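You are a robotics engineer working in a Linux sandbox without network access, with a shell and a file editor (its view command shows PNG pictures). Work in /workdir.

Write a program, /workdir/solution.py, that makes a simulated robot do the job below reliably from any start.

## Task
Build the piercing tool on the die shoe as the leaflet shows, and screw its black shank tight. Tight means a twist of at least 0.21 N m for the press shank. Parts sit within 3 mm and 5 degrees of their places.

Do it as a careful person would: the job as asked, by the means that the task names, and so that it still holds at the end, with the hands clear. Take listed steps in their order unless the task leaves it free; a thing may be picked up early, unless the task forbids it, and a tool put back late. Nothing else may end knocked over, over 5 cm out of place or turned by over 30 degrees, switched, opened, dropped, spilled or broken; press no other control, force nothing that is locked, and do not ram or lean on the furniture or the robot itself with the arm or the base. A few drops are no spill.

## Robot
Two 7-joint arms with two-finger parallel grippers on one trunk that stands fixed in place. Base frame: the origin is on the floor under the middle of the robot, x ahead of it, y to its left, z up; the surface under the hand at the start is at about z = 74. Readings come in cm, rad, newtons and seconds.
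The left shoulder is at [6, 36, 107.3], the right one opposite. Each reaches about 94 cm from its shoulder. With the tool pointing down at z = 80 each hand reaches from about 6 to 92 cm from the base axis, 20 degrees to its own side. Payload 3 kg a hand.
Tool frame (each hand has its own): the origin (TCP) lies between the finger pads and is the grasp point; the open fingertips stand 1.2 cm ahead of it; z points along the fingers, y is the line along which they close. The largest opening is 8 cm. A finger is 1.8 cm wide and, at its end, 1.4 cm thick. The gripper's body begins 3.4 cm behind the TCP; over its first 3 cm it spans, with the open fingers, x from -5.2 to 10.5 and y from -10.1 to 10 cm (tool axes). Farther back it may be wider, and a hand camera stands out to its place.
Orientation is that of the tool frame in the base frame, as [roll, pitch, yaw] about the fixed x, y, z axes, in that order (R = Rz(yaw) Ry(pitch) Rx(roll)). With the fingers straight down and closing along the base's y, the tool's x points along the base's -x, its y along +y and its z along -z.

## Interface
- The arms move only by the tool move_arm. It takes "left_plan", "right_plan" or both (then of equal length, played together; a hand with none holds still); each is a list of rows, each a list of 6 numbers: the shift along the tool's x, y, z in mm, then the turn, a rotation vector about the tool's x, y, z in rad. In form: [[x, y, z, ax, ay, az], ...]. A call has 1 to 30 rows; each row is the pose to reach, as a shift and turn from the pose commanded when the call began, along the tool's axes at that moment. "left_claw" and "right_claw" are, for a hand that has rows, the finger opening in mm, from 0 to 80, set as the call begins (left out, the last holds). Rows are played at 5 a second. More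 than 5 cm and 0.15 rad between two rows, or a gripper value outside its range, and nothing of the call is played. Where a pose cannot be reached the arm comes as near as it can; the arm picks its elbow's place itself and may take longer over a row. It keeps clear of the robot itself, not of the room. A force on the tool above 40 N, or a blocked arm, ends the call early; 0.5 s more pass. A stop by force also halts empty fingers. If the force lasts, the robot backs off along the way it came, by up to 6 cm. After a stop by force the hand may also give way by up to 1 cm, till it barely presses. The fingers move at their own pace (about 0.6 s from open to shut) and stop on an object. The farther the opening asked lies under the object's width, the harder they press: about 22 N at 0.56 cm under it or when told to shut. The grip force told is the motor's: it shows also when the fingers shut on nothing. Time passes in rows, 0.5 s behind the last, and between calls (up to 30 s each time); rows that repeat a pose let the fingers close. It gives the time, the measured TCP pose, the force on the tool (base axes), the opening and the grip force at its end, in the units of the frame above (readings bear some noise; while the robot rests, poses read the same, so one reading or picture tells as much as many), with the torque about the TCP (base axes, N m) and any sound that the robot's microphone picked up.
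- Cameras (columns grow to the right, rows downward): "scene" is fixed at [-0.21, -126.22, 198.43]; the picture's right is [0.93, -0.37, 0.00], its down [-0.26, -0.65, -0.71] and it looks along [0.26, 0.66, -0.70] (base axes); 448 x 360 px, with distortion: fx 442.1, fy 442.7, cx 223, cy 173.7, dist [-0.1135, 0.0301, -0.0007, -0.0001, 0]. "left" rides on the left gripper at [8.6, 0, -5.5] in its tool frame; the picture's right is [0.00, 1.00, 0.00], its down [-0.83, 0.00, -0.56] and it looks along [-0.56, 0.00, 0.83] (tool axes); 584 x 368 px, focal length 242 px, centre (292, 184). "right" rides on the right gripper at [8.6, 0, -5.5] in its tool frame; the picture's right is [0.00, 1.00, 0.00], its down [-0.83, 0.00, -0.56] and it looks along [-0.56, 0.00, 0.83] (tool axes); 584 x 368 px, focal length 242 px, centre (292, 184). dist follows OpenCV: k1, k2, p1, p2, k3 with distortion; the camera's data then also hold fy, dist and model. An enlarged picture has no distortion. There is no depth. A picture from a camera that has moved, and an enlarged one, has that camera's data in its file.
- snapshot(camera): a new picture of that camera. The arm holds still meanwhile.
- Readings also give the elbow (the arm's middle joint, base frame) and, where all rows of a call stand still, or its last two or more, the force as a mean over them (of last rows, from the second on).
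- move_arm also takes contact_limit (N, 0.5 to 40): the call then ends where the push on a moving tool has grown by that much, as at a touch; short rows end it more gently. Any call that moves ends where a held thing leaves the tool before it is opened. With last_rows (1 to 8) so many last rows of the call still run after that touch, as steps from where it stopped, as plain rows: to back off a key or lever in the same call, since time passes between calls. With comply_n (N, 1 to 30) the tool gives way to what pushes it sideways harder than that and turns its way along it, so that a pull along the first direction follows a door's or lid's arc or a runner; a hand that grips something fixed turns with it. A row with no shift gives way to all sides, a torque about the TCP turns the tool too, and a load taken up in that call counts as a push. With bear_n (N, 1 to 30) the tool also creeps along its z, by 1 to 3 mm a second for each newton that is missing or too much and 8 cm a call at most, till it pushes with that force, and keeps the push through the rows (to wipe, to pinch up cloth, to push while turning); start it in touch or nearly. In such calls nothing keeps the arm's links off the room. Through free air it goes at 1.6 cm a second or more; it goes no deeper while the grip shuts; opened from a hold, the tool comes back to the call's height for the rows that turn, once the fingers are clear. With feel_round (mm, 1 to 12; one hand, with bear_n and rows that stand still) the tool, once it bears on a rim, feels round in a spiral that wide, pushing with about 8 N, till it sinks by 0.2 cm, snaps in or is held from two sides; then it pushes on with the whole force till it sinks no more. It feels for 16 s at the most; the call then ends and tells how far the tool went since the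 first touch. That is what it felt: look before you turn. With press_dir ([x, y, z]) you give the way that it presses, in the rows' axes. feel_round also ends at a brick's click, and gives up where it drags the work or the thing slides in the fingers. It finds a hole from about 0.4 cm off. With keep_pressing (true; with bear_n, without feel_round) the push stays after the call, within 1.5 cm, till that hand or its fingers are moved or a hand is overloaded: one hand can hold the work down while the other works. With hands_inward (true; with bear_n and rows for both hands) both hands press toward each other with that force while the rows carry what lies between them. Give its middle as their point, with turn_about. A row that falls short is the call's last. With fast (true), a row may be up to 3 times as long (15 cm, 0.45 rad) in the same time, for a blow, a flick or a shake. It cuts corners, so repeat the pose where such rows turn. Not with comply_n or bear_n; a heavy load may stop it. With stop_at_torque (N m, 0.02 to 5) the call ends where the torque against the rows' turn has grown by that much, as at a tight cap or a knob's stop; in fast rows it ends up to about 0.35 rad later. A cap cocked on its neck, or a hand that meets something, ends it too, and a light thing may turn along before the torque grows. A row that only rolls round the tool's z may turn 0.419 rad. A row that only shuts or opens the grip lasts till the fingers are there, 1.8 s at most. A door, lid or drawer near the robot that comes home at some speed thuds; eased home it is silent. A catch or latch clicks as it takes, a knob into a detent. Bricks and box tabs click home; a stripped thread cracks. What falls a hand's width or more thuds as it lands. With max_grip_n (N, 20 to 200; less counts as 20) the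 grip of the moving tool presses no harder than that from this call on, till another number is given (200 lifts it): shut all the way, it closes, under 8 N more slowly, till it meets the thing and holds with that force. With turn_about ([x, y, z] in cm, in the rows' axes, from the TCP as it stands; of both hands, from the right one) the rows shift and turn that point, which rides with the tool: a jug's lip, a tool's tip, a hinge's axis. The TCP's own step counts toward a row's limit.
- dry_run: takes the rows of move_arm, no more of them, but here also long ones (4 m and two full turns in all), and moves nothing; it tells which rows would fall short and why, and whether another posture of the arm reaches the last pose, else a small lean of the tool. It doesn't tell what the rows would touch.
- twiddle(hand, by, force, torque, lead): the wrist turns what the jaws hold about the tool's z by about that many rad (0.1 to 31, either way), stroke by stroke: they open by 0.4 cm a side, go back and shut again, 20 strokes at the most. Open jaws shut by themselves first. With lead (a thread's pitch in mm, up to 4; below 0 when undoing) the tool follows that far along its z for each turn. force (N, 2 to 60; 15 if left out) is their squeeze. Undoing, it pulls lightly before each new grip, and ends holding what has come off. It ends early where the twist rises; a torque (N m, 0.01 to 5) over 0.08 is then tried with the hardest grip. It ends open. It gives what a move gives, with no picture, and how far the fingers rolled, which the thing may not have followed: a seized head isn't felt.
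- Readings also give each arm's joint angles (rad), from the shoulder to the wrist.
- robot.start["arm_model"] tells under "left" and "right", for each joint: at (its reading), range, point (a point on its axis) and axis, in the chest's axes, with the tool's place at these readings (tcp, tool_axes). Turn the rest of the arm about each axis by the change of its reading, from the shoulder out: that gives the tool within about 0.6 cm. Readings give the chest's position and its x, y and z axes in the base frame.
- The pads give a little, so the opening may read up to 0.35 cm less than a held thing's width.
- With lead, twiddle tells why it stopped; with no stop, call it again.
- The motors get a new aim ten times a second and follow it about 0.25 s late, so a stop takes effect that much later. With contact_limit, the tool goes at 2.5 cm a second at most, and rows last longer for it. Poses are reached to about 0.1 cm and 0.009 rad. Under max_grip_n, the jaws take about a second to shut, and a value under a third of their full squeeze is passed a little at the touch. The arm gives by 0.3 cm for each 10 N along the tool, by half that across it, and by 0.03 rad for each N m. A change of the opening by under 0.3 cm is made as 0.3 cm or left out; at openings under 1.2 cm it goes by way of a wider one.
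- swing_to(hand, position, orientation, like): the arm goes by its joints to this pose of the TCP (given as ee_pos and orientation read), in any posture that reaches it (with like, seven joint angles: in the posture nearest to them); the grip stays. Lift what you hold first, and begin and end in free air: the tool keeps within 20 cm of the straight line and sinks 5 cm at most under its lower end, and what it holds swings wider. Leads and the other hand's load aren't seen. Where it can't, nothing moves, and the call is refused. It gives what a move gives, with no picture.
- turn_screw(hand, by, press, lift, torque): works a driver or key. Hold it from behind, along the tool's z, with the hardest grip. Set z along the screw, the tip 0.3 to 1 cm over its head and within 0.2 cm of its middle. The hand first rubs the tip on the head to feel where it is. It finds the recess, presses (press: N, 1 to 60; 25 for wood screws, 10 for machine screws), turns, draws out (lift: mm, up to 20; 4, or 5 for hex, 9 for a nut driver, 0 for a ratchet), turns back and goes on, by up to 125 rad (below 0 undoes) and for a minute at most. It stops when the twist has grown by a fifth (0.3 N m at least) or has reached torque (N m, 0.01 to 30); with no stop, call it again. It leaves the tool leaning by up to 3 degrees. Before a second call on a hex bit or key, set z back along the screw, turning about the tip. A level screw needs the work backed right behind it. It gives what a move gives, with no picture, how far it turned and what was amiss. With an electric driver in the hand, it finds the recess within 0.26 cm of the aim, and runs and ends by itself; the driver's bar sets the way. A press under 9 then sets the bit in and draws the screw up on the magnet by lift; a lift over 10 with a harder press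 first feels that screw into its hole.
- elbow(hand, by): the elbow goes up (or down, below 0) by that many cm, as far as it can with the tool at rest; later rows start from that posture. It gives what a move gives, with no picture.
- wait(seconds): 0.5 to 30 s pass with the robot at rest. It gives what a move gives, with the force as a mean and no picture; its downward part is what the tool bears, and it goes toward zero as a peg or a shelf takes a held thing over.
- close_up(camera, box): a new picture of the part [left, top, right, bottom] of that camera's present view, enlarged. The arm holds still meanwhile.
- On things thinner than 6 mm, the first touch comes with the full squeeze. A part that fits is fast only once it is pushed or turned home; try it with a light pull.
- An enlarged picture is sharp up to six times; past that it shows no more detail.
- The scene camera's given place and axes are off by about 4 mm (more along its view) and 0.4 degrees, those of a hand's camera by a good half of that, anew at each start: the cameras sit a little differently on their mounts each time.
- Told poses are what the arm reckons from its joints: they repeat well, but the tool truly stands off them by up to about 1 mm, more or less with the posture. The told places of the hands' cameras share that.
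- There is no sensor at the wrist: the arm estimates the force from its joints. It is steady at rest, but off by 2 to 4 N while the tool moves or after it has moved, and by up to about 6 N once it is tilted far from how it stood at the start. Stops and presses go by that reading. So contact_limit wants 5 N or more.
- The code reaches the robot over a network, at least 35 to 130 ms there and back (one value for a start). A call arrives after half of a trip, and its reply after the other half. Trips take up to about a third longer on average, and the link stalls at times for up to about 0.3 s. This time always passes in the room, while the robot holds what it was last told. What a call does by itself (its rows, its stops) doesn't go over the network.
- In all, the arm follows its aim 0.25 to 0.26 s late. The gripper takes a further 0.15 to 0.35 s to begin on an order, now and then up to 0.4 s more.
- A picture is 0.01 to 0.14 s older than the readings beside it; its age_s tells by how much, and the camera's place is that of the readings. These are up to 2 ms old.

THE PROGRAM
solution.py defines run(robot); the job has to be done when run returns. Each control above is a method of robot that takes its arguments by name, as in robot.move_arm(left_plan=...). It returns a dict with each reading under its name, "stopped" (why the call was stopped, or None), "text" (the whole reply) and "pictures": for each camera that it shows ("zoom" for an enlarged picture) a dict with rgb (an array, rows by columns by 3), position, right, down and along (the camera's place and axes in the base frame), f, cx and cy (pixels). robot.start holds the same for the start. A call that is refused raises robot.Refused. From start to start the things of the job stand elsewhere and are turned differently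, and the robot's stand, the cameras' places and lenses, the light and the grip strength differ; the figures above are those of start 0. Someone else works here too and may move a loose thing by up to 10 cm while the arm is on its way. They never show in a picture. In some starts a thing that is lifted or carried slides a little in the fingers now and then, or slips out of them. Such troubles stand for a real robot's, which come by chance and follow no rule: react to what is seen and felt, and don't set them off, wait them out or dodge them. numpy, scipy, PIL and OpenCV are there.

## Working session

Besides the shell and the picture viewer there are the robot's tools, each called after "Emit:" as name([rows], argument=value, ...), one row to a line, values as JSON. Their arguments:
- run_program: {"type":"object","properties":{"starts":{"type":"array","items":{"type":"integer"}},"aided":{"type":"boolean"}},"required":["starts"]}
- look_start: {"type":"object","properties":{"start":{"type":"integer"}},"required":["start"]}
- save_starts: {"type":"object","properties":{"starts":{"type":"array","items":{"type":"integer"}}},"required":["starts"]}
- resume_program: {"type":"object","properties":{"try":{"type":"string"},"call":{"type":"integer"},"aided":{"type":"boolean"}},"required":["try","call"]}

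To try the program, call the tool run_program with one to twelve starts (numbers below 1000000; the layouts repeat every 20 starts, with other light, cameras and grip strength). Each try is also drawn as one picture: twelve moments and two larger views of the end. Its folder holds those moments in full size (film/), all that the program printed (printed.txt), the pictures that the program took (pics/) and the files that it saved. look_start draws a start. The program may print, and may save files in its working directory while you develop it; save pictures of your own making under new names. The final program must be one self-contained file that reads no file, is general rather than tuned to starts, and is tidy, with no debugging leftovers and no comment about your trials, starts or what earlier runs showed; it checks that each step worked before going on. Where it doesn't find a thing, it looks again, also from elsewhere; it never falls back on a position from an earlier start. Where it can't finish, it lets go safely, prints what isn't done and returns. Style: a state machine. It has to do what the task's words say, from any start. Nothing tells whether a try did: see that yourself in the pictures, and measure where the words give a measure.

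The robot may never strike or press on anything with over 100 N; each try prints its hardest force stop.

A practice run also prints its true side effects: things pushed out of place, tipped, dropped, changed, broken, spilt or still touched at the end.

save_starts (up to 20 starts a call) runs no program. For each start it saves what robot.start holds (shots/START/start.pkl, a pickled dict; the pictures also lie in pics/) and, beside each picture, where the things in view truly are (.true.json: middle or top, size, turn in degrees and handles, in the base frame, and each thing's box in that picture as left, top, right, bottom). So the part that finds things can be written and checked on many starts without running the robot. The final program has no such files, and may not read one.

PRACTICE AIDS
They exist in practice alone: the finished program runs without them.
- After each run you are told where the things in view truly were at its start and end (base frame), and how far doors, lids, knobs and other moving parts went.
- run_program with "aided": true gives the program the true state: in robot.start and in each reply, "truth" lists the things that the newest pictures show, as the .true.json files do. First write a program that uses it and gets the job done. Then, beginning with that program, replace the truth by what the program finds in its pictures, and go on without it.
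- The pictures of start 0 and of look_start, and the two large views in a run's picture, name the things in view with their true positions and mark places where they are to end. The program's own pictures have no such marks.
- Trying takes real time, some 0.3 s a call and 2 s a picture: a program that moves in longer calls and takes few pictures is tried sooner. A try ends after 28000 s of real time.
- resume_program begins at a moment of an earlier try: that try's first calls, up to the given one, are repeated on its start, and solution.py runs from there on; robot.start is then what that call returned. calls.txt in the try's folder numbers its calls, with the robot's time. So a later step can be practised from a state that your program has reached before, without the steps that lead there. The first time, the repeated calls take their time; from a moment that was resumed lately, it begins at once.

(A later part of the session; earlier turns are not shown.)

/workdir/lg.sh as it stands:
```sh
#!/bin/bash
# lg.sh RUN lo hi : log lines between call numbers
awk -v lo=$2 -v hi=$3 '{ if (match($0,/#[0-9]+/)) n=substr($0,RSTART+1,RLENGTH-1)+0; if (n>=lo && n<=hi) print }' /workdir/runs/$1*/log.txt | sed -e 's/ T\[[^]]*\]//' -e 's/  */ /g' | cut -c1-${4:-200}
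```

```bash
cd /workdir && ./lg.sh 018 70 122 230 | grep -E "contact|SEE (check|measure_grip)|GRIP|STATE (app|put)|dry|claw"; ./lg.sh 018 135 143 260
```

```text
 #70 95s r {'contact_limit': 12} p[23.69 17.64 76.79] a[ 0.53 -0.2 0.36] F[0.1 0.5 0.9] o3.6 g0.1 el128
 #71 96s r {'right_claw': 0.0, 'max_grip_n': 200} p[23.68 17.64 76.77] a[ 0.52 -0.2 0.36] F[-0.4 1. 0.8] o2.32 g21.8 el128
 SEE measure_grip die button sc 0.86 n [158] at [ 42.07 -12.09 79. ] d [ 0. 0.02 -0.04] r [-0.31 0.15 0. ]
 GRIP [-0.03 0. 2.7 ] was [-0.03 -0.01 2.65] turn [ 0.31 0.15 -0. ]
 #78 105s r {'contact_limit': 12} p[ 42.08 -12.16 78.89] a[-0. -0.2 0.56] F[-1.6 -3.6 12.1] o2.32 g21.6 el135
 #79 108s r {'contact_limit': 17.9} p[ 42.13 -12.21 78.08] a[-0. -1. 0.36] F[-0.5 0.5 2.3] o2.32 g21.9 el134 stopped in row 8 (right hand): contact
 #81 110s r {'right_claw': 30.999999999999996} p[ 42.13 -12.21 78.09] a[-0. -0.4 0.76] F[-0.6 0.8 2. ] o3.12 g0.0 el134
 SEE check die button sc 0.76 n [182] at [ 42.07 -12.2 75.88] d [ 0.05 -0.01 0.16] r [ 0.61 0.9 -0. ]
STATE approach die button seat #84 real 98 cpu 7
 #85 113s r {'right_claw': 36.0} p[ 42.09 -12.2 91.56] a[-0. -0.4 0.76] F[-0.4 0.1 1.1] o3.6 g0.1 el139
 #91 120s r {'contact_limit': 12} p[59.99 2.07 76.73] a[-0.27 0. 0.16] F[ 0.3 -0.8 1.4] o3.6 g0.1 el123
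 #92 121s r {'right_claw': 0.0, 'max_grip_n': 200} p[59.98 2.08 76.74] a[-0.26 0. 0.16] F[ 0.2 -0.7 1. ] o2.32 g21.9 el123
 SEE measure_grip die button sc 0.80 n [153] at [ 42.12 -17.81 78.94] d [ 0.03 0.01 -0.11] r [-0.49 -0.55 0.02]
 GRIP [-0.05 0.02 2.73] was [-0.04 -0. 2.63] turn [-0.04 -0.74 -0.02]
 #99 130s r {'contact_limit': 12} p[ 42.07 -17.81 78.98] a[-0.78 0.7 0.16] F[-0.3 -0.8 2.7] o2.28 g21.9 el136 stopped in row 5 (right hand): contact
 #100 132s r {'contact_limit': 27.3} p[ 42.06 -17.77 78.03] a[-0.79 0.5 -0.06] F[1.5 0.6 0.8] o2.28 g22.0 el135 stopped in row 11 (right hand): contact
 #102 134s r {'right_claw': 30.999999999999996} p[ 41.97 -17.74 78.05] a[-0.78 0.7 0.06] F[0.8 1. 1.2] o3.08 g0.1 el135
 SEE check die button sc 0.51 n [181] at [ 42.02 -17.77 75.79] d [-0.01 0.02 0.07] r [-0.54 0.44 -0. ]
STATE approach yellow stripper plate move #105 real 130 cpu 8
 #106 138s r {'right_claw': 52.0} p[ 41.97 -17.74 91.56] a[-0.78 0.7 0.06] F[-0.9 0.1 2.9] o5.2 g0.0 el140
 #114 146s r {'contact_limit': 12} p[ 56.03 -10.51 75.43] a[-1.27 0.4 -0.16] F[0. 1.2 0.5] o5.2 g0.1 el128
 #115 147s r {'right_claw': 0.0, 'max_grip_n': 200} p[ 56. -10.54 75.47] a[-1.27 0.4 -0.04] F[1.4 1. 0.2] o4.0 g22.2 el128
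STATE put_down yellow stripper plate move #116 real 142 cpu 9
 SEE measure_grip yellow stripper plate sc 0.85 n [384] at [ 55.96 -10.47 77.64] d [ 0.03 0.01 -0.01] r [ 0.18 0.01 -0.12]
 GRIP [0.04 0.03 1.34] was [0.04 0. 1.33] turn [-0.04 0.18 0.12]
 #118 dry right right hand would fall short: row 4, 5, 6, 7, 8, 9 (row 4: joint 7 at its end (1 is at the shoulder); short by 0.1 cm and 0.192 rad; another posture of
 #119 dry right right hand would fall short: row 4, 5, 6, 7, 8, 9 (row 4: joint 7 at its end (1 is at the shoulder); short by 0.0 cm and 0.192 rad; another posture of
 #120 dry right right hand would fall short: row 4, 5, 6, 7, 8, 9 (row 4: joint 7 at its end (1 is at the shoulder); short by 0.2 cm and 0.175 rad; another posture of
 #121 dry right right hand would fall short: row 4, 5, 6, 7, 8, 9 (row 4: joint 7 at its end (1 is at the shoulder); short by 0.3 cm and 0.157 rad; another posture of
 #122 dry right right hand would fall short: row 4, 5, 6, 7, 8, 9 (row 4: joint 7 at its end (1 is at the shoulder); short by 0.3 cm and 0.14 rad; another posture of 
 #135 dry right right hand would fall short: row 4, 5, 6, 7, 8, 9 (row 4: joint 7 at its end (1 is at the shoulder); short by 0.2 cm and 0.122 rad; another posture of
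 #136 dry right right hand would fall short: row 4, 5, 6, 7, 8, 9 (row 4: joint 7 at its end (1 is at the shoulder); short by 0.0 cm and 0.192 rad; another posture of
 #137 dry right right hand would fall short: row 4, 5, 6, 7, 8, 9 (row 4: joint 7 at its end (1 is at the shoulder); short by 0.3 cm and 0.262 rad; another posture of
 #138 dry right right hand would fall short: row 4, 5, 6, 7, 8, 9 (row 4: joint 7 at its end (1 is at the shoulder); short by 0.2 cm and 0.175 rad; another posture of
 #139 dry right right hand would fall short: row 4, 5, 6, 7, 8, 9 (row 4: joint 7 at its end (1 is at the shoulder); short by 0.2 cm and 0.157 rad; another posture of
 #140 dry right right hand would fall short: row 4, 5, 6, 7, 8, 9 (row 4: joint 7 at its end (1 is at the shoulder); short by 0.2 cm and 0.209 rad; another posture of
 #141 dry right right hand would fall short: row 4, 5, 6, 7, 8, 9 (row 4: joint 7 at its end (1 is at the shoulder); short by 0.4 cm and 0.227 rad; another posture of
 #142 dry right right hand would fall short: row 4, 5, 6, 7, 8, 9 (row 4: joint 7 at its end (1 is at the shoulder); short by 0.1 cm and 0.209 rad; another posture of
SETBACK there is no room to put the yellow stripper plate down
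STATE recover yellow stripper plate move #142 real 176 cpu 17
 #143 162s r p[ 56.03 -10.49 91.09] a[-1.27 0.4 -0.16] F[-1.4 0.1 -3.1] o4.0 g22.1 el136
STATE put_down yellow stripper plate move #143 real 181 cpu 17
 SEE measure_grip yellow stripper plate sc 0.83 n [389] at [ 56.04 -10.45 89.74] d [-0. 0. -0.] r [ 0.04 0.06 -0.03]
 GRIP [0.04 0.03 1.34] was [0.04 0.03 1.34] turn [0.04 0.05 0.03]
```

```bash
cd /workdir && ls -la . src dev && wc -l src/* dev/* && cat src/a_geometry.py
```

```text
.:
total 124
drwxr-xr-x  9 agent agent  4096 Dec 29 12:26 .
drwxr-xr-x 22 root  root   4096 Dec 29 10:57 ..
drwxr-xr-x  2 agent agent  4096 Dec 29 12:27 __pycache__
drwxr-xr-x  2 agent agent  4096 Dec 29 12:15 dev
-rw-r--r--  1 agent agent   427 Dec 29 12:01 fits.py
-rw-r--r--  1 agent agent   894 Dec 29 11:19 lay.py
-rwxr-xr-x  1 agent agent   265 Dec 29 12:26 lg.sh
-rwxr-xr-x  1 agent agent   249 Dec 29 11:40 mk.sh
drwxr-xr-x  2 agent agent  4096 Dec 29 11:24 pics
-rwxr-xr-x  1 agent agent   386 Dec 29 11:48 res.sh
drwxr-xr-x 20 agent agent  4096 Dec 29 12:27 runs
drwxr-xr-x 22 agent agent  4096 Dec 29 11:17 shots
-rw-r--r--  1 agent agent 61168 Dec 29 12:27 solution.py
drwxr-xr-x  2 agent agent  4096 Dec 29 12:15 src
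drwxr-xr-x  3 agent agent  4096 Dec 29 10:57 start0
-rw-r--r--  1 agent agent   949 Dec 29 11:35 t.py

dev:
total 56
drwxr-xr-x 2 agent agent  4096 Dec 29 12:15 .
drwxr-xr-x 9 agent agent  4096 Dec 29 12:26 ..
-rw-r--r-- 1 agent agent  1574 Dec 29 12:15 aid.py
-rw-r--r-- 1 agent agent  1752 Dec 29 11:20 base.py
-rw-r--r-- 1 agent agent   453 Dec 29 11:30 cal9.pkl
-rw-r--r-- 1 agent agent  6870 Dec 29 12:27 hooks.py
-rw-r--r-- 1 agent agent 13498 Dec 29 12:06 old_job.py
-rw-r--r-- 1 agent agent  1141 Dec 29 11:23 u.py
-rw-r--r-- 1 agent agent  4234 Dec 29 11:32 v0.py

src:
total 72
drwxr-xr-x 2 agent agent  4096 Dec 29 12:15 .
drwxr-xr-x 9 agent agent  4096 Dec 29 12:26 ..
-rw-r--r-- 1 agent agent 11776 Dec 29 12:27 a_geometry.py
-rw-r--r-- 1 agent agent  8388 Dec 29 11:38 b_vision.py
-rw-r--r-- 1 agent agent  8658 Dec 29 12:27 d_hand.py
-rw-r--r-- 1 agent agent  6230 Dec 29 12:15 e_bench.py
-rw-r--r-- 1 agent agent 17672 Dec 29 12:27 f_job.py
  284 src/a_geometry.py
  168 src/b_vision.py
  169 src/d_hand.py
  138 src/e_bench.py
  394 src/f_job.py
   23 dev/aid.py
   36 dev/base.py
    5 dev/cal9.pkl
  120 dev/hooks.py
  309 dev/old_job.py
   22 dev/u.py
   76 dev/v0.py
 1744 total
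"""Builds the piercing tool on the die shoe, in the leaflet's order, and screws its shank tight.

Parts are found and measured with the hand cameras, by fitting their edges to the pictures.
Lengths are in cm and angles in rad. A pose is a 4 x 4 matrix in the base frame unless named
otherwise; a part's own frame has its origin in the middle of its underside, z up, x lengthwise.
"""
from dataclasses import dataclass
from functools import lru_cache

import cv2
import numpy as np
from scipy.ndimage import maximum_filter
from scipy.optimize import least_squares
from scipy.spatial.transform import Rotation

# ------------------------------------------------------------------------------------ geometry

X, Y, Z = np.eye(3)
FINGERS_DOWN = np.diag([-1.0, 1.0, -1.0])
inverse = np.linalg.inv
norm = np.linalg.norm


def make_pose(position=(0, 0, 0), rotation=np.eye(3)):
    pose = np.eye(4)
    pose[:3, :3], pose[:3, 3] = rotation, position
    return pose


def turn(yaw=0.0, pitch=0.0, roll=0.0):
    return Rotation.from_euler("ZYX", [yaw, pitch, roll]).as_matrix()


def spin(yaw):
    return make_pose(rotation=turn(yaw))


def nudge(step):
    """The pose of a shift step[:3] and a rotation vector step[3:]."""
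    return make_pose(step[:3], Rotation.from_rotvec(step[3:6]).as_matrix())


def as_step(pose):
    return np.r_[pose[:3, 3], Rotation.from_matrix(pose[:3, :3]).as_rotvec()]


def shifted(pose, shift):
    return make_pose(pose[:3, 3] + shift, pose[:3, :3])


def raised_to(pose, height):
    return shifted(pose, (height - pose[2, 3]) * Z)


def apply(pose, points):
    return points @ pose[:3, :3].T + pose[:3, 3]


def wrap(angle):
    return (angle + np.pi) % (2 * np.pi) - np.pi


def heading(vector):
    return np.arctan2(vector[1], vector[0])


def tool_pose(position, yaw=0.0, pitch=0.0, roll=0.0):
    """Fingers down; a pitch above 0 leans the hand so that its camera rises."""
    return make_pose(position, turn(yaw, pitch, roll) @ FINGERS_DOWN)


def tool_angles(pose):
    return Rotation.from_matrix(pose[:3, :3] @ FINGERS_DOWN).as_euler("ZYX")


def lattice(*axes):
    return np.stack(np.meshgrid(*axes, indexing="ij"), -1).reshape(-1, len(axes))


def box_distance(points, low, high):
    gap = np.maximum(np.asarray(low) - points, points - np.asarray(high))
    return norm(np.maximum(gap, 0), axis=-1) + np.minimum(gap.max(-1), 0)


def box_skin(low, high, spacing):
    points = lattice(*[np.linspace(a, b, int(np.ceil((b - a) / spacing)) + 1) for a, b in zip(low, high)])
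    return points[box_distance(points, low, high) > -1e-6]


# -------------------------------------------------------------------------------------- shapes


class Shape:
    """A slab (length, width, height) and turned bodies, less turned holes.

    Bodies and holes are (x, profile): their place along the part and a rising list of (z, radius).
    """

    CORNER = 0.6

    def __init__(self, slab=None, bodies=(), holes=()):
        self.slab = slab
        self.bodies = [(x, np.array(profile)) for x, profile in bodies]
        self.holes = [(x, np.array(profile)) for x, profile in holes]
        self.barrels = [(x, r0, z0, z1) for x, profile in self.bodies
                        for (z0, r0), (z1, r1) in zip(profile, profile[1:]) if r0 == r1]
        edges = [self.circle(x, z, radius) for x, profile in self.bodies + self.holes for z, radius in profile]
        if slab:
            for along, across, half, other in ((X, Y, slab[0] / 2, slab[1] / 2), (Y, X, slab[1] / 2, slab[0] / 2)):
                for side in (-other * across, other * across):
                    for z in (0, slab[2]):
                        reach = (half - self.CORNER) * along
                        edges.append(self.line(side + z * Z - reach, side + z * Z + reach, int(4 * half) + 6))
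        self.creases = np.concatenate(edges, axis=1)
        self.height = self.creases[0, :, 2].max()
        self.extent = norm(self.creases[0] - self.height / 2 * Z, axis=1).max() + 0.5

    @staticmethod
    def circle(x, z, radius):
        angle = np.linspace(0, 2 * np.pi, int(16 + 26 * radius), endpoint=False)
        out = np.outer(np.cos(angle), X) + np.outer(np.sin(angle), Y)
        return np.stack([x * X + z * Z + radius * out, np.cross(Z, out)])

    @staticmethod
    def line(start, end, count):
        return np.stack([np.linspace(start, end, count), np.tile((end - start) / norm(end - start), (count, 1))])

    def edges(self, eye):
        """Points and directions of the creases, and of the outlines as seen from the eye."""
        edges = [self.creases]
        for x, radius, z0, z1 in self.barrels:
            sight = eye[:2] - (x, 0)
            for side in (-1, 1):
                angle = heading(sight) + side * np.arccos(radius / max(radius, norm(sight)))
                foot = np.array([x + radius * np.cos(angle), radius * np.sin(angle), 0])
                edges.append(self.line(foot + (z0 + 0.1) * Z, foot + (z1 - 0.1) * Z, int(6 + 4 * (z1 - z0))))
        return np.concatenate(edges, axis=1)

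    def contains(self, points, skin=0.012):
        x, y, z = np.moveaxis(points, -1, 0)
        inside = np.zeros(x.shape, bool)
        if self.slab:
            length, width, height = self.slab
            inside |= (abs(x) < length / 2 - skin) & (abs(y) < width / 2 - skin) & (z > skin) & (z < height - skin)
        for turned, grow in ((self.bodies, -skin), (self.holes, skin)):
            for x0, profile in turned:
                within = np.hypot(x - x0, y) < np.interp(z, *profile.T) + grow
                within &= (z > profile[0, 0] - grow) & (z < profile[-1, 0] + grow)
                inside = inside | within if grow < 0 else inside & ~within
        return inside

    def distance(self, points):
        """How far points are from the shape, its holes taken as filled."""
        gaps = []
        if self.slab:
            length, width, height = self.slab
            gaps.append(box_distance(points, (-length / 2, -width / 2, 0), (length / 2, width / 2, height)))
        for x, radius, z0, z1 in self.barrels:
            flat = np.stack([np.hypot(points[..., 0] - x, points[..., 1]), points[..., 2]], -1)
            gaps.append(box_distance(flat, (-radius, z0 - 0.15), (radius, z1 + 0.15)))
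        return np.min(gaps, axis=0)


def rod(radius, height, chamfer):
    return [(0, radius - chamfer), (chamfer, radius), (height - chamfer, radius), (height, radius - chamfer)]


def bore(radius, height, chamfer=0.15):
    return [(0, radius + chamfer), (chamfer, radius), (height - chamfer, radius), (height, radius + chamfer)]


def ring(radius, height, chamfer, bore_radius, bore_chamfer):
    return Shape(bodies=[(0, rod(radius, height, chamfer))], holes=[(0, bore(bore_radius, height, bore_chamfer))])


def plate(width, height, inner, inner_radius, bodies=()):
    holes = [(x, bore(0.826, height)) for x in PILLAR_X] + [(x, bore(inner_radius, height)) for x in inner]
    return Shape((17.6, width, height), bodies, holes)


@dataclass(frozen=True, eq=False)
class Kind:
    """A sort of thing. Heights are those of its underside, over the underside of the shoe."""

    name: str
    shape: Shape
    width: float = 0.0          # between the fingers
    grip: float = 0.0           # height of the TCP over the part's underside
    seats: tuple = ()           # places along the shoe
    seat: float = 0.0           # height when it is home
    entry: float = 0.0          # height at which it first meets its hole or pillar
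    slant: float = 0.0          # how far its top end dips when it lies on its side
    reversible: bool = True     # either end may be the top

    @property
    def round(self):
        return self.shape.slab is None

    def resting(self, place, yaw=0.0, lying=False):
        """Its pose when it rests, with its middle over this point of a surface."""
        rotation = turn(yaw, lying * (np.pi / 2 + self.slant))
        middle = rotation[:, 2] * self.shape.height / 2
        lowest = (self.shape.creases[0] @ rotation[2]).min()
        return make_pose(np.subtract(place, (middle[0], middle[1], lowest)), rotation)


PILLAR_X, PUNCH_X = (-7.0, 7.0), (-2.8, 2.8)
SHOE = Kind("die shoe", Shape((21.0, 10.0, 2.8), holes=(
    [(x, [(0.6, 0.812), (2.65, 0.812), (2.8, 0.965)]) for x in PILLAR_X]
    + [(x, [(0.3, 0.59), (1.599, 0.59), (1.6, 1.218), (2.65, 1.218), (2.8, 1.37)]) for x in PUNCH_X])))
BLOCK = Kind("pillar block", Shape((19.0, 6.4, 3.4)))
LEAFLET = Kind("leaflet", Shape((42.0, 30.6, 8.0)))
BUTTON = Kind("die button", ring(1.2, 2.4, 0.13, 0.52, 0.05), 2.4, 2.65, PUNCH_X, 1.6, 2.8)
PILLAR = Kind("guide pillar", Shape(bodies=[(0, rod(0.8, 12.4, 0.2))]), 1.6, 11.2, PILLAR_X, 0.6, 2.8)
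COLLAR = Kind("bronze collar", ring(1.3, 1.6, 0.06, 0.82, 0.1), 2.6, 1.45, PILLAR_X, 2.8, 13.0)
STRIPPER = Kind("yellow stripper plate", plate(4.0, 1.0, PUNCH_X, 0.568), 4.0, 1.35, (0,), 4.4, 13.0)
SPRING = Kind("red spring", ring(1.6, 3.0, 0.15, 0.845, 0.12), 3.2, 2.4, PILLAR_X, 5.4, 13.0)
HOLDER = Kind("punch plate", plate(4.4, 1.4, PUNCH_X, 0.513, [(0, [(1.4, 0.5), (5.05, 0.5), (5.2, 0.35)])]),
              4.4, 1.95, (0,), 8.4, 13.0, reversible=False)
PUNCH = Kind("piercing punch",
             Shape(bodies=[(0, [(0, 0.45), (0.05, 0.5), (5.249, 0.5), (5.25, 0.9), (6.22, 0.9), (6.3, 0.82)])]),
             1.8, 6.3, PUNCH_X, 4.55, 9.8, slant=-0.077, reversible=False)
TOP = Kind("blue top plate", plate(4.4, 1.2, (0,), 0.547), 4.4, 1.4, (0,), 10.85, 13.6)
SHANK = Kind("press shank", Shape(bodies=[(0, [(0, 1.4), (1.7, 1.4), (1.701, 1.245), (3.85, 1.245), (4.0, 1.1)])],
                                  holes=[(0, [(0, 0.65), (0.15, 0.5), (2.5, 0.5)])]),
             2.5, 3.3, (0,), 12.05, 13.6, slant=0.072, reversible=False)
LEAFLET_ORDER = (BUTTON, PILLAR, COLLAR, STRIPPER, SPRING, HOLDER, PUNCH, TOP, SHANK)
STEPS = [(kind, x) for kind in LEAFLET_ORDER for x in kind.seats]


@dataclass(eq=False)
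class Thing:
    kind: Kind
    pose: np.ndarray
    built_in: bool = False

    @property
    def middle(self):
        return apply(self.pose, self.kind.shape.height / 2 * Z)

    @property
    def outline(self):
        return apply(self.pose, self.kind.shape.creases[0])

    @property
    def lying(self):
        return self.pose[2, 2] < 0.7

    @property
    def loose(self):
        return bool(self.kind.seats) and not self.built_in

    def contains(self, points):
        return self.kind.shape.contains(apply(inverse(self.pose), points))

    def distance(self, points):
        return self.kind.shape.distance(apply(inverse(self.pose), points))


# The gripper as boxes in the tool frame: body, side block, camera, its bracket; then the wrist.
GRIPPER_BOXES = (((-2.1, -10.1, -11.0), (2.1, 10.1, -3.4)), ((-5.2, -1.7, -8.3), (-2.1, 1.7, -4.5)),
                 ((8.6, -1.3, -8.4), (9.8, 1.3, -5.0)), ((7.4, -1.3, -8.0), (11.0, 1.3, -6.3)),
                 ((2.1, -0.6, -9.7), (7.4, 0.6, -7.4)))
WRIST_BOXES = (((-5.0, -5.0, -27.0), (5.0, 5.0, -11.3)), ((5.0, -7.0, -27.0), (15.0, 7.0, -14.5)))
GRIPPER_SKIN = np.concatenate([box_skin(*box, 0.9) for box in GRIPPER_BOXES]
                              + [box_skin(*box, 2.5) for box in WRIST_BOXES])
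FINGERTIP = 1.2


def finger_boxes(opening):
    half = opening / 2
    boxes = []
    for inner, outer, wide, back, front in ((0, 1.4, 0.9, -0.7, FINGERTIP), (0.8, 2.0, 1.05, -1.7, -0.7),
                                            (1.1, 2.65, 1.05, -3.4, -1.7)):
        boxes.append(((-wide, half + inner, back), (wide, half + outer, front)))
        boxes.append(((-wide, -half - outer, back), (wide, -half - inner, front)))
    return boxes


@lru_cache
def gripper_skin(opening):
    return np.concatenate([GRIPPER_SKIN] + [box_skin(low, high, 0.7) for low, high in finger_boxes(opening)])
```

```bash
cd /workdir && cat src/b_vision.py src/d_hand.py
```

```text
# -------------------------------------------------------------------------------------- vision


class View:
    """A picture with the pose of its camera, and the pose and opening of the hand that took it."""

    def __init__(self, picture, camera, tool, opening):
        self.rgb, self.focal = picture["rgb"], picture["f"]
        self.centre = np.array([picture["cx"], picture["cy"]]) - 0.5
        self.camera, self.tool, self.opening = camera, tool, opening
        self.cache = {}

    @property
    def eye(self):
        return self.camera[:3, 3]

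    def project(self, points):
        local = (points - self.eye) @ self.camera[:3, :3]
        return self.centre + self.focal * local[..., :2] / np.maximum(local[..., 2:], 0.1)

    def covers(self, pixels, border=3):
        return ((pixels >= border) & (pixels <= np.array(self.rgb.shape[1::-1]) - 1 - border)).all(-1)

    def scale(self, point):
        """Pixels to the cm at that point."""
        return self.focal / max((point - self.eye) @ self.camera[:3, 2], 1.0)

    def gradient(self, blur):
        if blur not in self.cache:
            image = cv2.GaussianBlur(np.log(self.rgb.astype(np.float32) + 25), (0, 0), blur)
            self.cache[blur] = [cv2.Sobel(image, -1, dx, 1 - dx, scale=blur / 8) for dx in (1, 0)]
        return self.cache[blur]

    def edge_field(self, blur):
        """The direction of the edge at each pixel, at twice its angle; length 1 for a clear edge."""
        if ("field", blur) not in self.cache:
            gx, gy = self.gradient(blur)
            xx, yy, xy = (gx * gx).mean(2), (gy * gy).mean(2), (gx * gy).mean(2)
            self.cache["field", blur] = np.dstack([xx - yy, 2 * xy]) / (xx + yy + 0.02 ** 2)[..., None]
        return self.cache["field", blur]

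    def normals(self, points, directions):
        pixels = self.project(points)
        along = self.project(points + 0.01 * directions) - pixels
        along /= norm(along, axis=-1, keepdims=True) + 1e-9
        return pixels, np.stack([-along[..., 1], along[..., 0]], -1)

    def sight_lines(self, points):
        """Points along the way from each of these points to the camera."""
        way = self.eye - points
        way /= norm(way, axis=1, keepdims=True)
        steps = np.concatenate([np.geomspace(0.04, 1.5, 14), np.arange(2.0, 14.0, 0.5)])
        return points[:, None] + way[:, None] * steps[:, None]

    def open_to_view(self, points, others=()):
        """Which of these points lie in the picture, behind neither the fingers nor other things."""
        in_tool = inverse(self.tool)
        eye = apply(in_tool, self.eye)
        way = apply(in_tool, points) - eye + 1e-9
        seen = self.covers(self.project(points))
        for low, high in finger_boxes(self.opening):
            ends = (np.array([low, high])[:, None] + np.array([-0.08, 0.08])[:, None, None] - eye) / way
            enter, leave = ends.min(0).max(1), ends.max(0).min(1)
            seen &= (enter > leave) | (enter > 1)
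        for other in others:
            if seen.any() and other.distance(points[seen]).min() < 12:
                seen[seen] = ~other.contains(self.sight_lines(points[seen])).any(1)
        return seen

    def visible_edges(self, thing, others=()):
        """The edges of a thing that this view shows, in the thing's own frame."""
        edges = thing.kind.shape.edges(apply(inverse(thing.pose), self.eye))
        return edges[:, self.open_to_view(apply(thing.pose, edges[0]), [thing, *others])]

    def agreement(self, pose, edges, shifts, blur):
        """For each shift of the pose, how well the picture's edges run along these, summed."""
        points = apply(pose, edges[0])
        nx, ny = self.normals(points, edges[1] @ pose[:3, :3].T)[1].T
        pixels = self.project(points + shifts[:, None]).astype(np.float32)
        field = cv2.remap(self.edge_field(blur), pixels, None, cv2.INTER_LINEAR)
        return field[..., 0] @ (nx * nx - ny * ny) + field[..., 1] @ (2 * nx * ny)

    def match(self, pose, edges, reach):
        """The picture's edge next to each of these, within reach pixels: its place, normal and weight."""
        pixels, normals = self.normals(apply(pose, edges[0]), edges[1] @ pose[:3, :3].T)
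        offsets = np.arange(-reach, reach + 0.1, 0.25)
        probes = (pixels[:, None] + offsets[:, None] * normals[:, None]).astype(np.float32)
        gx, gy = (cv2.remap(part, probes, None, cv2.INTER_CUBIC) for part in self.gradient(1.0))
        slope = norm(gx * normals[:, None, :1] + gy * normals[:, None, 1:], axis=2) / np.sqrt(3)
        inner = slope[:, 1:-1]
        merit = inner / (inner + 0.02) * np.exp(-(offsets[1:-1] / reach) ** 2)
        merit *= (inner > slope[:, :-2]) & (inner >= slope[:, 2:])
        best = merit.argmax(1)
        strength = inner[np.arange(len(best)), best]
        weight = (merit.max(1) > 0) * strength / np.hypot(strength, 0.025)
        return pixels + offsets[best + 1, None] * normals, normals, weight


def edge_errors(view, pose, edges, found):
    """Distances in pixels between projected edges and their matches; large ones count less."""
    pixels, normals, weight = found
    error = ((view.project(apply(pose, edges[0])) - pixels) * normals).sum(1)
    return weight * error / (1 + (error / 0.8) ** 2) ** 0.3


class Sighting:
    """Fits the pose of one thing to some views of it."""

    MIN_EDGES = 25

    def __init__(self, thing, views, others=()):
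        self.kind, self.pose = thing.kind, thing.pose
        self.views, self.others = views, others
        self.renew()

    def renew(self):
        shown = [(view, view.visible_edges(Thing(self.kind, self.pose), self.others)) for view in self.views]
        self.shown = [(view, edges) for view, edges in shown if edges.shape[1] >= self.MIN_EDGES]

    def scores(self, pose, shifts, step):
        """Mean edge agreement, at most 1, for each shift; step is the finest detail that counts."""
        total = np.zeros(len(shifts))
        for view, edges in self.shown:
            blur = max(1.0, round(1.2 * step * view.scale(pose[:3, 3])) / 2)
            total += view.agreement(pose, edges, shifts, blur)
        return total / max(1, sum(edges.shape[1] for _, edges in self.shown))

    @property
    def score(self):
        return self.scores(self.pose, np.zeros((1, 3)), 0.03)[0]

    def search(self, directions, reach, axis=Z, swing=0.0):
        """Tries shifts up to reach along the directions and turns up to swing, ever more finely."""
        step = min(reach / 6, 0.12)
        size = max(1.0, norm(self.kind.shape.creases[0, :, :2], axis=1).max(), self.kind.shape.height / 2)
        while True:
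            count = int(np.ceil(reach / step))
            shifts = lattice(*[np.arange(-count, count + 1) * step] * len(directions)) @ np.array(directions)
            turns = int(np.ceil(swing * size / step / 1.5))
            middle = Thing(self.kind, self.pose).middle
            poses = [make_pose(middle) @ nudge(np.r_[0, 0, 0, angle * axis]) @ make_pose(-middle) @ self.pose
                     for angle in np.linspace(-swing, swing, 2 * turns + 1)]
            scores = np.array([self.scores(pose, shifts, step) for pose in poses])
            which, where = np.unravel_index(scores.argmax(), scores.shape)
            self.pose = shifted(poses[which], shifts[where])
            self.renew()
            if step < 0.035:
                return self
            reach, swing, step = 1.5 * step, min(swing, 2 * step / size), step / 2.5

    def refine(self, spread, frame=None):
        """Least squares; spread holds how far each shift and turn along the frame's axes may go."""
        frame = make_pose(self.pose[:3, 3]) if frame is None else frame
        start, spread = inverse(frame) @ self.pose, np.array(spread)
        step = np.zeros(6)
        for reach in (4, 2.5, 2) if self.shown else ():
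            found = [view.match(self.pose, edges, reach) for view, edges in self.shown]

            def errors(trial):
                pose = frame @ nudge(trial * spread) @ start
                return np.concatenate([edge_errors(view, pose, edges, matches)
                                       for (view, edges), matches in zip(self.shown, found)] + [2 * trial])

            step = least_squares(errors, step, max_nfev=10).x
            self.pose = frame @ nudge(step * spread) @ start
        return self


# --------------------------------------------------------------------------------------- hands


def told_camera(picture):
    axes = np.column_stack([picture["right"], picture["down"], picture["along"]])
    return make_pose(picture["position"], Rotation.from_matrix(axes).as_matrix())


class Hand:
    """One arm with its gripper and camera."""

    ROW_SHIFT, ROW_TURN, MOST_ROWS = 4.2, 0.13, 30
    WRIST = np.array([0, 0, -21.0])     # in the tool frame

    def __init__(self, robot, side):
        self.robot, self.side = robot, side
        self.sign = 1 if side == "left" else -1
        self.reading = robot.start
        self.aim = self.pose                                             # the pose last commanded
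        model = robot.start["arm_model"][side]
        self.shoulder = np.add(robot.start["chest position"], model["point"][0])
        self.wrist_middle = np.mean(model["range"][6])
        self.rest = tool_pose(self.shoulder + (32, self.sign * 26, 2))
        self.rest_joints = None
        self.whole_view = robot.start["pictures"][side]
        self.mount = inverse(self.pose) @ told_camera(self.whole_view)   # told camera in the tool frame
        self.offset = np.zeros(3)                                        # told camera's error, base frame
        self.lens = np.eye(4)                                            # true camera in the told one's frame
        self.shoe = None                                                 # the shoe's pose as this arm sees it

    def read(self, name):
        return self.reading[f"{self.side}_{name}"]

    @property
    def pose(self):
        return make_pose(self.read("ee_pos"), Rotation.from_euler("xyz", self.read("orientation")).as_matrix())

    @property
    def opening(self):
        return self.read("opening")

    def bearing(self, pose):
        """The direction in which the arm reaches out to this pose."""
        return heading(apply(pose, self.WRIST) - self.shoulder)

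    def strain(self, pose):
        """How awkward a pose is for this arm: 0 for an easy one, about 1 near its limits."""
        span = norm((apply(pose, self.WRIST) - self.shoulder)[:2])
        yaw, pitch, _ = tool_angles(pose)
        twist = abs(wrap(yaw - self.bearing(pose) - self.wrist_middle))
        askew = wrap(yaw - self.bearing(pose)) * (abs(pitch) > 0.3)
        return ((max(0, 38 - span) / 10) ** 2 + (max(0, span - 64) / 14) ** 2 + (max(0, twist - 1.6) / 0.7) ** 2
                + 0.1 * twist + askew ** 2)

    def coordinates(self, pose, wrist):
        """Position and angles, with the yaw counted so that the last joint comes nearest to this angle."""
        yaw, pitch, roll = tool_angles(pose)
        near = self.bearing(pose) + wrist
        return np.r_[pose[:3, 3], near + wrap(yaw - near), pitch, roll]

    def between(self, poses, shift=ROW_SHIFT, angle=ROW_TURN, start=None):
        """Evenly spaced poses from the start, or the commanded pose, through all of these."""
        path, start = [], self.coordinates(self.aim if start is None else start, self.read("joint angles")[6])
        for pose in poses:
            end = self.coordinates(pose, self.wrist_middle)
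            if abs(wrap(end[3] - start[3])) < 0.1 and norm((end - start)[:2]) < 5:
                end[3] = start[3] + wrap(end[3] - start[3])
            count = int(np.ceil(max(norm((end - start)[:3]) / shift, norm((end - start)[3:]) / angle, 1e-6)))
            path += [tool_pose(point[:3], *point[3:]) for point in np.linspace(start, end, count + 1)[1:]]
            start = end
        return path

    def plan(self, path):
        steps = [as_step(inverse(self.aim) @ pose) for pose in path]
        return {f"{self.side}_plan": [np.r_[10 * step[:3], step[3:]].tolist() for step in steps]}

    def note(self, reading):
        """Takes in the reply to a call after which the commanded pose is where the tool is."""
        self.reading = reading
        self.aim = self.pose

    def command(self, path, **options):
        """One call of move_arm; False if it ended early."""
        self.note(self.robot.move_arm(**self.plan(path), **options))
        if self.reading["stopped"] or "out of reach" in self.reading["text"]:
            return False
        lag = as_step(inverse(path[-1]) @ self.pose)
        self.aim = path[-1] @ nudge(0.3 * lag * (norm(lag[:3]) < 0.25))
        return True

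    def move(self, *poses, shift=ROW_SHIFT, settle=0, **options):
        """Goes through the poses; False if the robot stopped on the way."""
        path = self.between(poses, shift)
        path += [path[-1]] * settle
        return all(self.command(path[first:first + self.MOST_ROWS], **options)
                   for first in range(0, len(path), self.MOST_ROWS))

    def reaches(self, poses):
        path = self.between(poses, 10.0, 0.45)
        if len(path) > self.MOST_ROWS:
            path = self.between(poses, 30.0, 1.2)
        return "every row is in reach" in self.robot.dry_run(**self.plan(path))["text"]

    def set_fingers(self, opening, **options):
        self.command([self.aim], **{f"{self.side}_claw": float(np.clip(10 * opening, 0, 80))}, **options)

    def park(self, height):
        """Goes up to that height and aside, and into its usual posture."""
        arrived = self.move(raised_to(self.aim, max(self.aim[2, 3], height)), self.rest)
        joints = self.read("joint angles")
        self.rest_joints = self.rest_joints or joints
        if not arrived or abs(np.subtract(joints, self.rest_joints)).max() > 0.4:
            angles = Rotation.from_matrix(self.rest[:3, :3]).as_euler("xyz")
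            self.note(self.robot.swing_to(hand=self.side, position=self.rest[:3, 3].tolist(),
                                          orientation=angles.tolist(), like=self.rest_joints))

    def view_of(self, picture):
        told = shifted(told_camera(picture), -self.offset)
        return View(picture, told @ self.lens, told @ inverse(self.mount), self.opening)

    def picture(self, box):
        return self.robot.close_up(camera=self.side, box=[float(side) for side in box])["pictures"]["zoom"]

    def box_round(self, points, margin):
        """The part of the camera's present view that shows these points with a margin round them."""
        view = View(self.whole_view, self.pose @ self.mount @ self.lens, self.pose, self.opening)
        pixels = view.project((np.reshape(points, (-1, 1, 3)) + margin * np.r_[np.eye(3), -np.eye(3)]).reshape(-1, 3))
        whole = np.array(view.rgb.shape[1::-1], float)
        low, high = np.clip(pixels.min(0), 0, whole), np.clip(pixels.max(0), 0, whole)
        size = whole * np.clip(((high - low) / whole).max(), 1 / 6, 1)
        corner = np.clip((low + high - size) / 2, 0, whole - size)
        return np.r_[corner, corner + size]

    def look(self, points, margin):
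        return self.view_of(self.picture(self.box_round(points, margin)))

    def calibrate(self, shots, shoe):
        """Finds the camera's true place on the hand, and the shoe's, from (picture, tool pose) pairs."""
        told = [told_camera(picture) for picture, _ in shots]
        tools = [tool for _, tool in shots]
        tilt = Rotation.from_matrix([(inverse(t) @ c)[:3, :3] for t, c in zip(tools, told)]).mean().as_matrix()
        system = np.concatenate([np.c_[camera[:3, :3] @ tilt.T, np.eye(3)] for camera in told])
        gaps = np.concatenate([(camera - tool)[:3, 3] for camera, tool in zip(told, tools)])
        place, self.offset = np.linalg.lstsq(system, gaps, rcond=None)[0].reshape(2, 3)
        self.mount, self.lens = make_pose(place, tilt), np.eye(4)

        seen = []
        for picture, _ in shots:
            view = self.view_of(picture)
            sighting = Sighting(Thing(SHOE, shoe), [view]).search([X, Y], 1.0, Z, 0.02)
            sighting.search([X, Y, Z], 0.5).refine([0.2, 0.2, 0.3, 0.01, 0.01, 0.01])
            if sighting.score > 0.3:
                edges = sighting.shown[0][1]
                seen.append((view, edges, view.match(sighting.pose, edges, 2)))
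        if len(seen) < 0.7 * len(shots):
            return False
        spread = np.array([0.2] * 3 + [0.004] * 3 + [1.0] * 3 + [0.001, 0.001, 0.03])

        def errors(trial):
            step = trial * spread
            return np.concatenate([
                edge_errors(view, view.camera @ inverse(nudge(step[:6])) @ inverse(view.camera)
                            @ shoe @ nudge(step[6:]), edges, found) for view, edges, found in seen] + [6 * trial])

        step = least_squares(errors, np.zeros(12)).x * spread
        self.lens, self.shoe = nudge(step[:6]), shoe @ nudge(step[6:])
        return True
```

```bash
cd /workdir && cat src/e_bench.py
```

```text
# ------------------------------------------------------------------------------ room and grasps

SPARE = 1.2                 # how much wider than a part the fingers open to take it
SLACK = 0.7                 # and to let it go
SCOOP = -0.56               # the pitch at which a lying part is taken, to be stood up
SEAT, STAND, MOVE = "seat", "stand", "move"     # what a part is picked up for


@dataclass(eq=False)
class Grasp:
    part: Thing
    aim: str
    tool: np.ndarray        # the tool's pose in the part's frame
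    cost: float = 0.0
    skew: float = 0.0       # the fingers come down turned by this much, and turn the part as they shut

    @property
    def pose(self):
        return self.part.pose @ self.tool @ spin(self.skew)

    @property
    def opening(self):
        return round((self.part.kind.width + SPARE) / np.cos(self.skew) + 1.8 * abs(np.tan(self.skew)), 1)


def grasps(part):
    """The ways to take a part as it rests now."""
    kind, height = part.kind, part.kind.shape.height
    if not kind.round:
        return [Grasp(part, SEAT if abs(offset) < 3.5 else MOVE, tool_pose((offset, 0, kind.grip), yaw),
                      0.15 * offset ** 2) for yaw in (0, np.pi) for offset in np.arange(-6, 7) * 0.65]
    if not part.lying:
        return [Grasp(part, SEAT, tool_pose(kind.grip * Z, yaw)) for yaw in np.arange(24) * np.pi / 12]
    ways = []
    along = max(height - 1.15, 0.7 * height)
    for up in (1, -1) if kind.reversible else (1,):
        point = apply(part.pose, (along if up > 0 else height - along) * Z)
        point[2] = part.outline[:, 2].min() + 1.7
        yaw = heading(-up * part.pose[:3, 2])
        ways.append(Grasp(part, STAND, inverse(part.pose) @ tool_pose(point, yaw, SCOOP)))
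        for side in (0, np.pi):
            tool = inverse(part.pose) @ tool_pose(point - 0.25 * Z, yaw + side)
            ways += [Grasp(part, MOVE, tool, 0.8 + 3 * abs(skew), skew) for skew in (0, -0.3, 0.3, -0.6, 0.6)]
    return ways


class Bench:
    """What stands where, and how much room that leaves."""

    def __init__(self):
        self.things = []
        self.top = 74.0     # height of the table
        self.area = None    # corners of the part of the table over which the parts were laid out

    def all_of(self, kind):
        return [thing for thing in self.things if thing.kind is kind]

    def besides(self, *things):
        return [thing for thing in self.things if thing not in things]

    def lacking(self):
        """The kinds of which fewer are known than there must be."""
        return [kind for kind in (SHOE, LEAFLET, BLOCK, *LEAFLET_ORDER)
                if len(self.all_of(kind)) < max(1, len(kind.seats))]

    @property
    def shoe(self):
        return self.all_of(SHOE)[0]

    def seat(self, kind, x):
        return self.shoe.pose @ make_pose((x, 0, kind.seat))

    def finished_tool(self, before=None):
        """The parts in their seats: all, or those that go in before this kind."""
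        count = STEPS.index((before, before.seats[0])) if before else len(STEPS)
        return [Thing(kind, self.seat(kind, x), True) for kind, x in STEPS[:count]]

    @staticmethod
    def gaps(points, things, most=3.0):
        low, high = points.min(0), points.max(0)
        gaps = [most]
        for thing in things:
            if box_distance(thing.middle, low, high) < thing.kind.shape.extent + most:
                gaps.append(min(most, thing.distance(points).min()))
        return np.array(gaps)

    def crowding(self, pose, opening, things, least=0.25):
        """0 where the gripper has ample room, more as it has less, infinite where it would touch."""
        skin = apply(pose, gripper_skin(opening))
        gaps = self.gaps(skin, things, 2.5)
        if gaps.min() < least or skin[:, 2].min() < self.top + 0.05:
            return np.inf
        return 3 * ((1 - gaps / 2.5) ** 3).sum()

    def lowest_clear(self, home, kind, things):
        """The tool pose over home that is as low as the things round it allow."""
        skin = gripper_skin(kind.width + SLACK)
        lift = -0.15
        while lift < 12:
            gap = self.gaps(apply(shifted(home, lift * Z), skin), things, 1.0).min()
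            if gap > 0.24:
                break
            lift += max(0.1, 0.24 - gap)
        return shifted(home, lift * Z)

    def free_grasps(self, part, things):
        """The grasps for which there is room, each with its cost."""
        free = []
        for grasp in grasps(part):
            grasp.cost += self.crowding(grasp.pose, grasp.opening, things)
            if grasp.aim == SEAT and not part.kind.round:
                home = self.seat(part.kind, 0) @ grasp.tool
                if self.lowest_clear(home, part.kind, self.finished_tool(part.kind))[2, 3] > home[2, 3] + 0.1:
                    grasp.aim = MOVE
            grasp.cost += 3 * (grasp.aim == MOVE and not part.lying)
            if grasp.cost < np.inf:
                free.append(grasp)
        return free

    def will_be_hemmed_in(self, part):
        """Whether the growing tool would leave no room to take this part when its turn comes."""
        things = [thing for thing in self.things if not thing.kind.seats] + self.finished_tool(part.kind)
        return not any(grasp.cost < 2.5 and not grasp.skew for grasp in self.free_grasps(part, things))

    def spots(self, part, lying):
        """Poses in which the part could rest on a clear piece of the table, each with a cost."""
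        others = self.besides(part) + self.finished_tool()
        low, high = self.area
        places = lattice(np.arange(low[0], high[0], 3.0), np.arange(low[1], high[1], 3.0), [self.top])
        for yaw in np.arange(16) * np.pi / 8:
            pose = part.kind.resting((0, 0, 0), yaw, lying)
            points = places[:, None] + Thing(part.kind, pose).outline[::5]
            room = np.min([thing.distance(points).min(1) for thing in others], axis=0)
            on_table = box_distance(points[..., :2], low - 1.5, high + 1.5).max(1) < 0
            for place, gap in zip(places[on_table & (room > 2)], room[on_table & (room > 2)]):
                yield 0.15 * max(0, 13 - gap) + 0.01 * norm(place - part.middle), shifted(pose, place)
```

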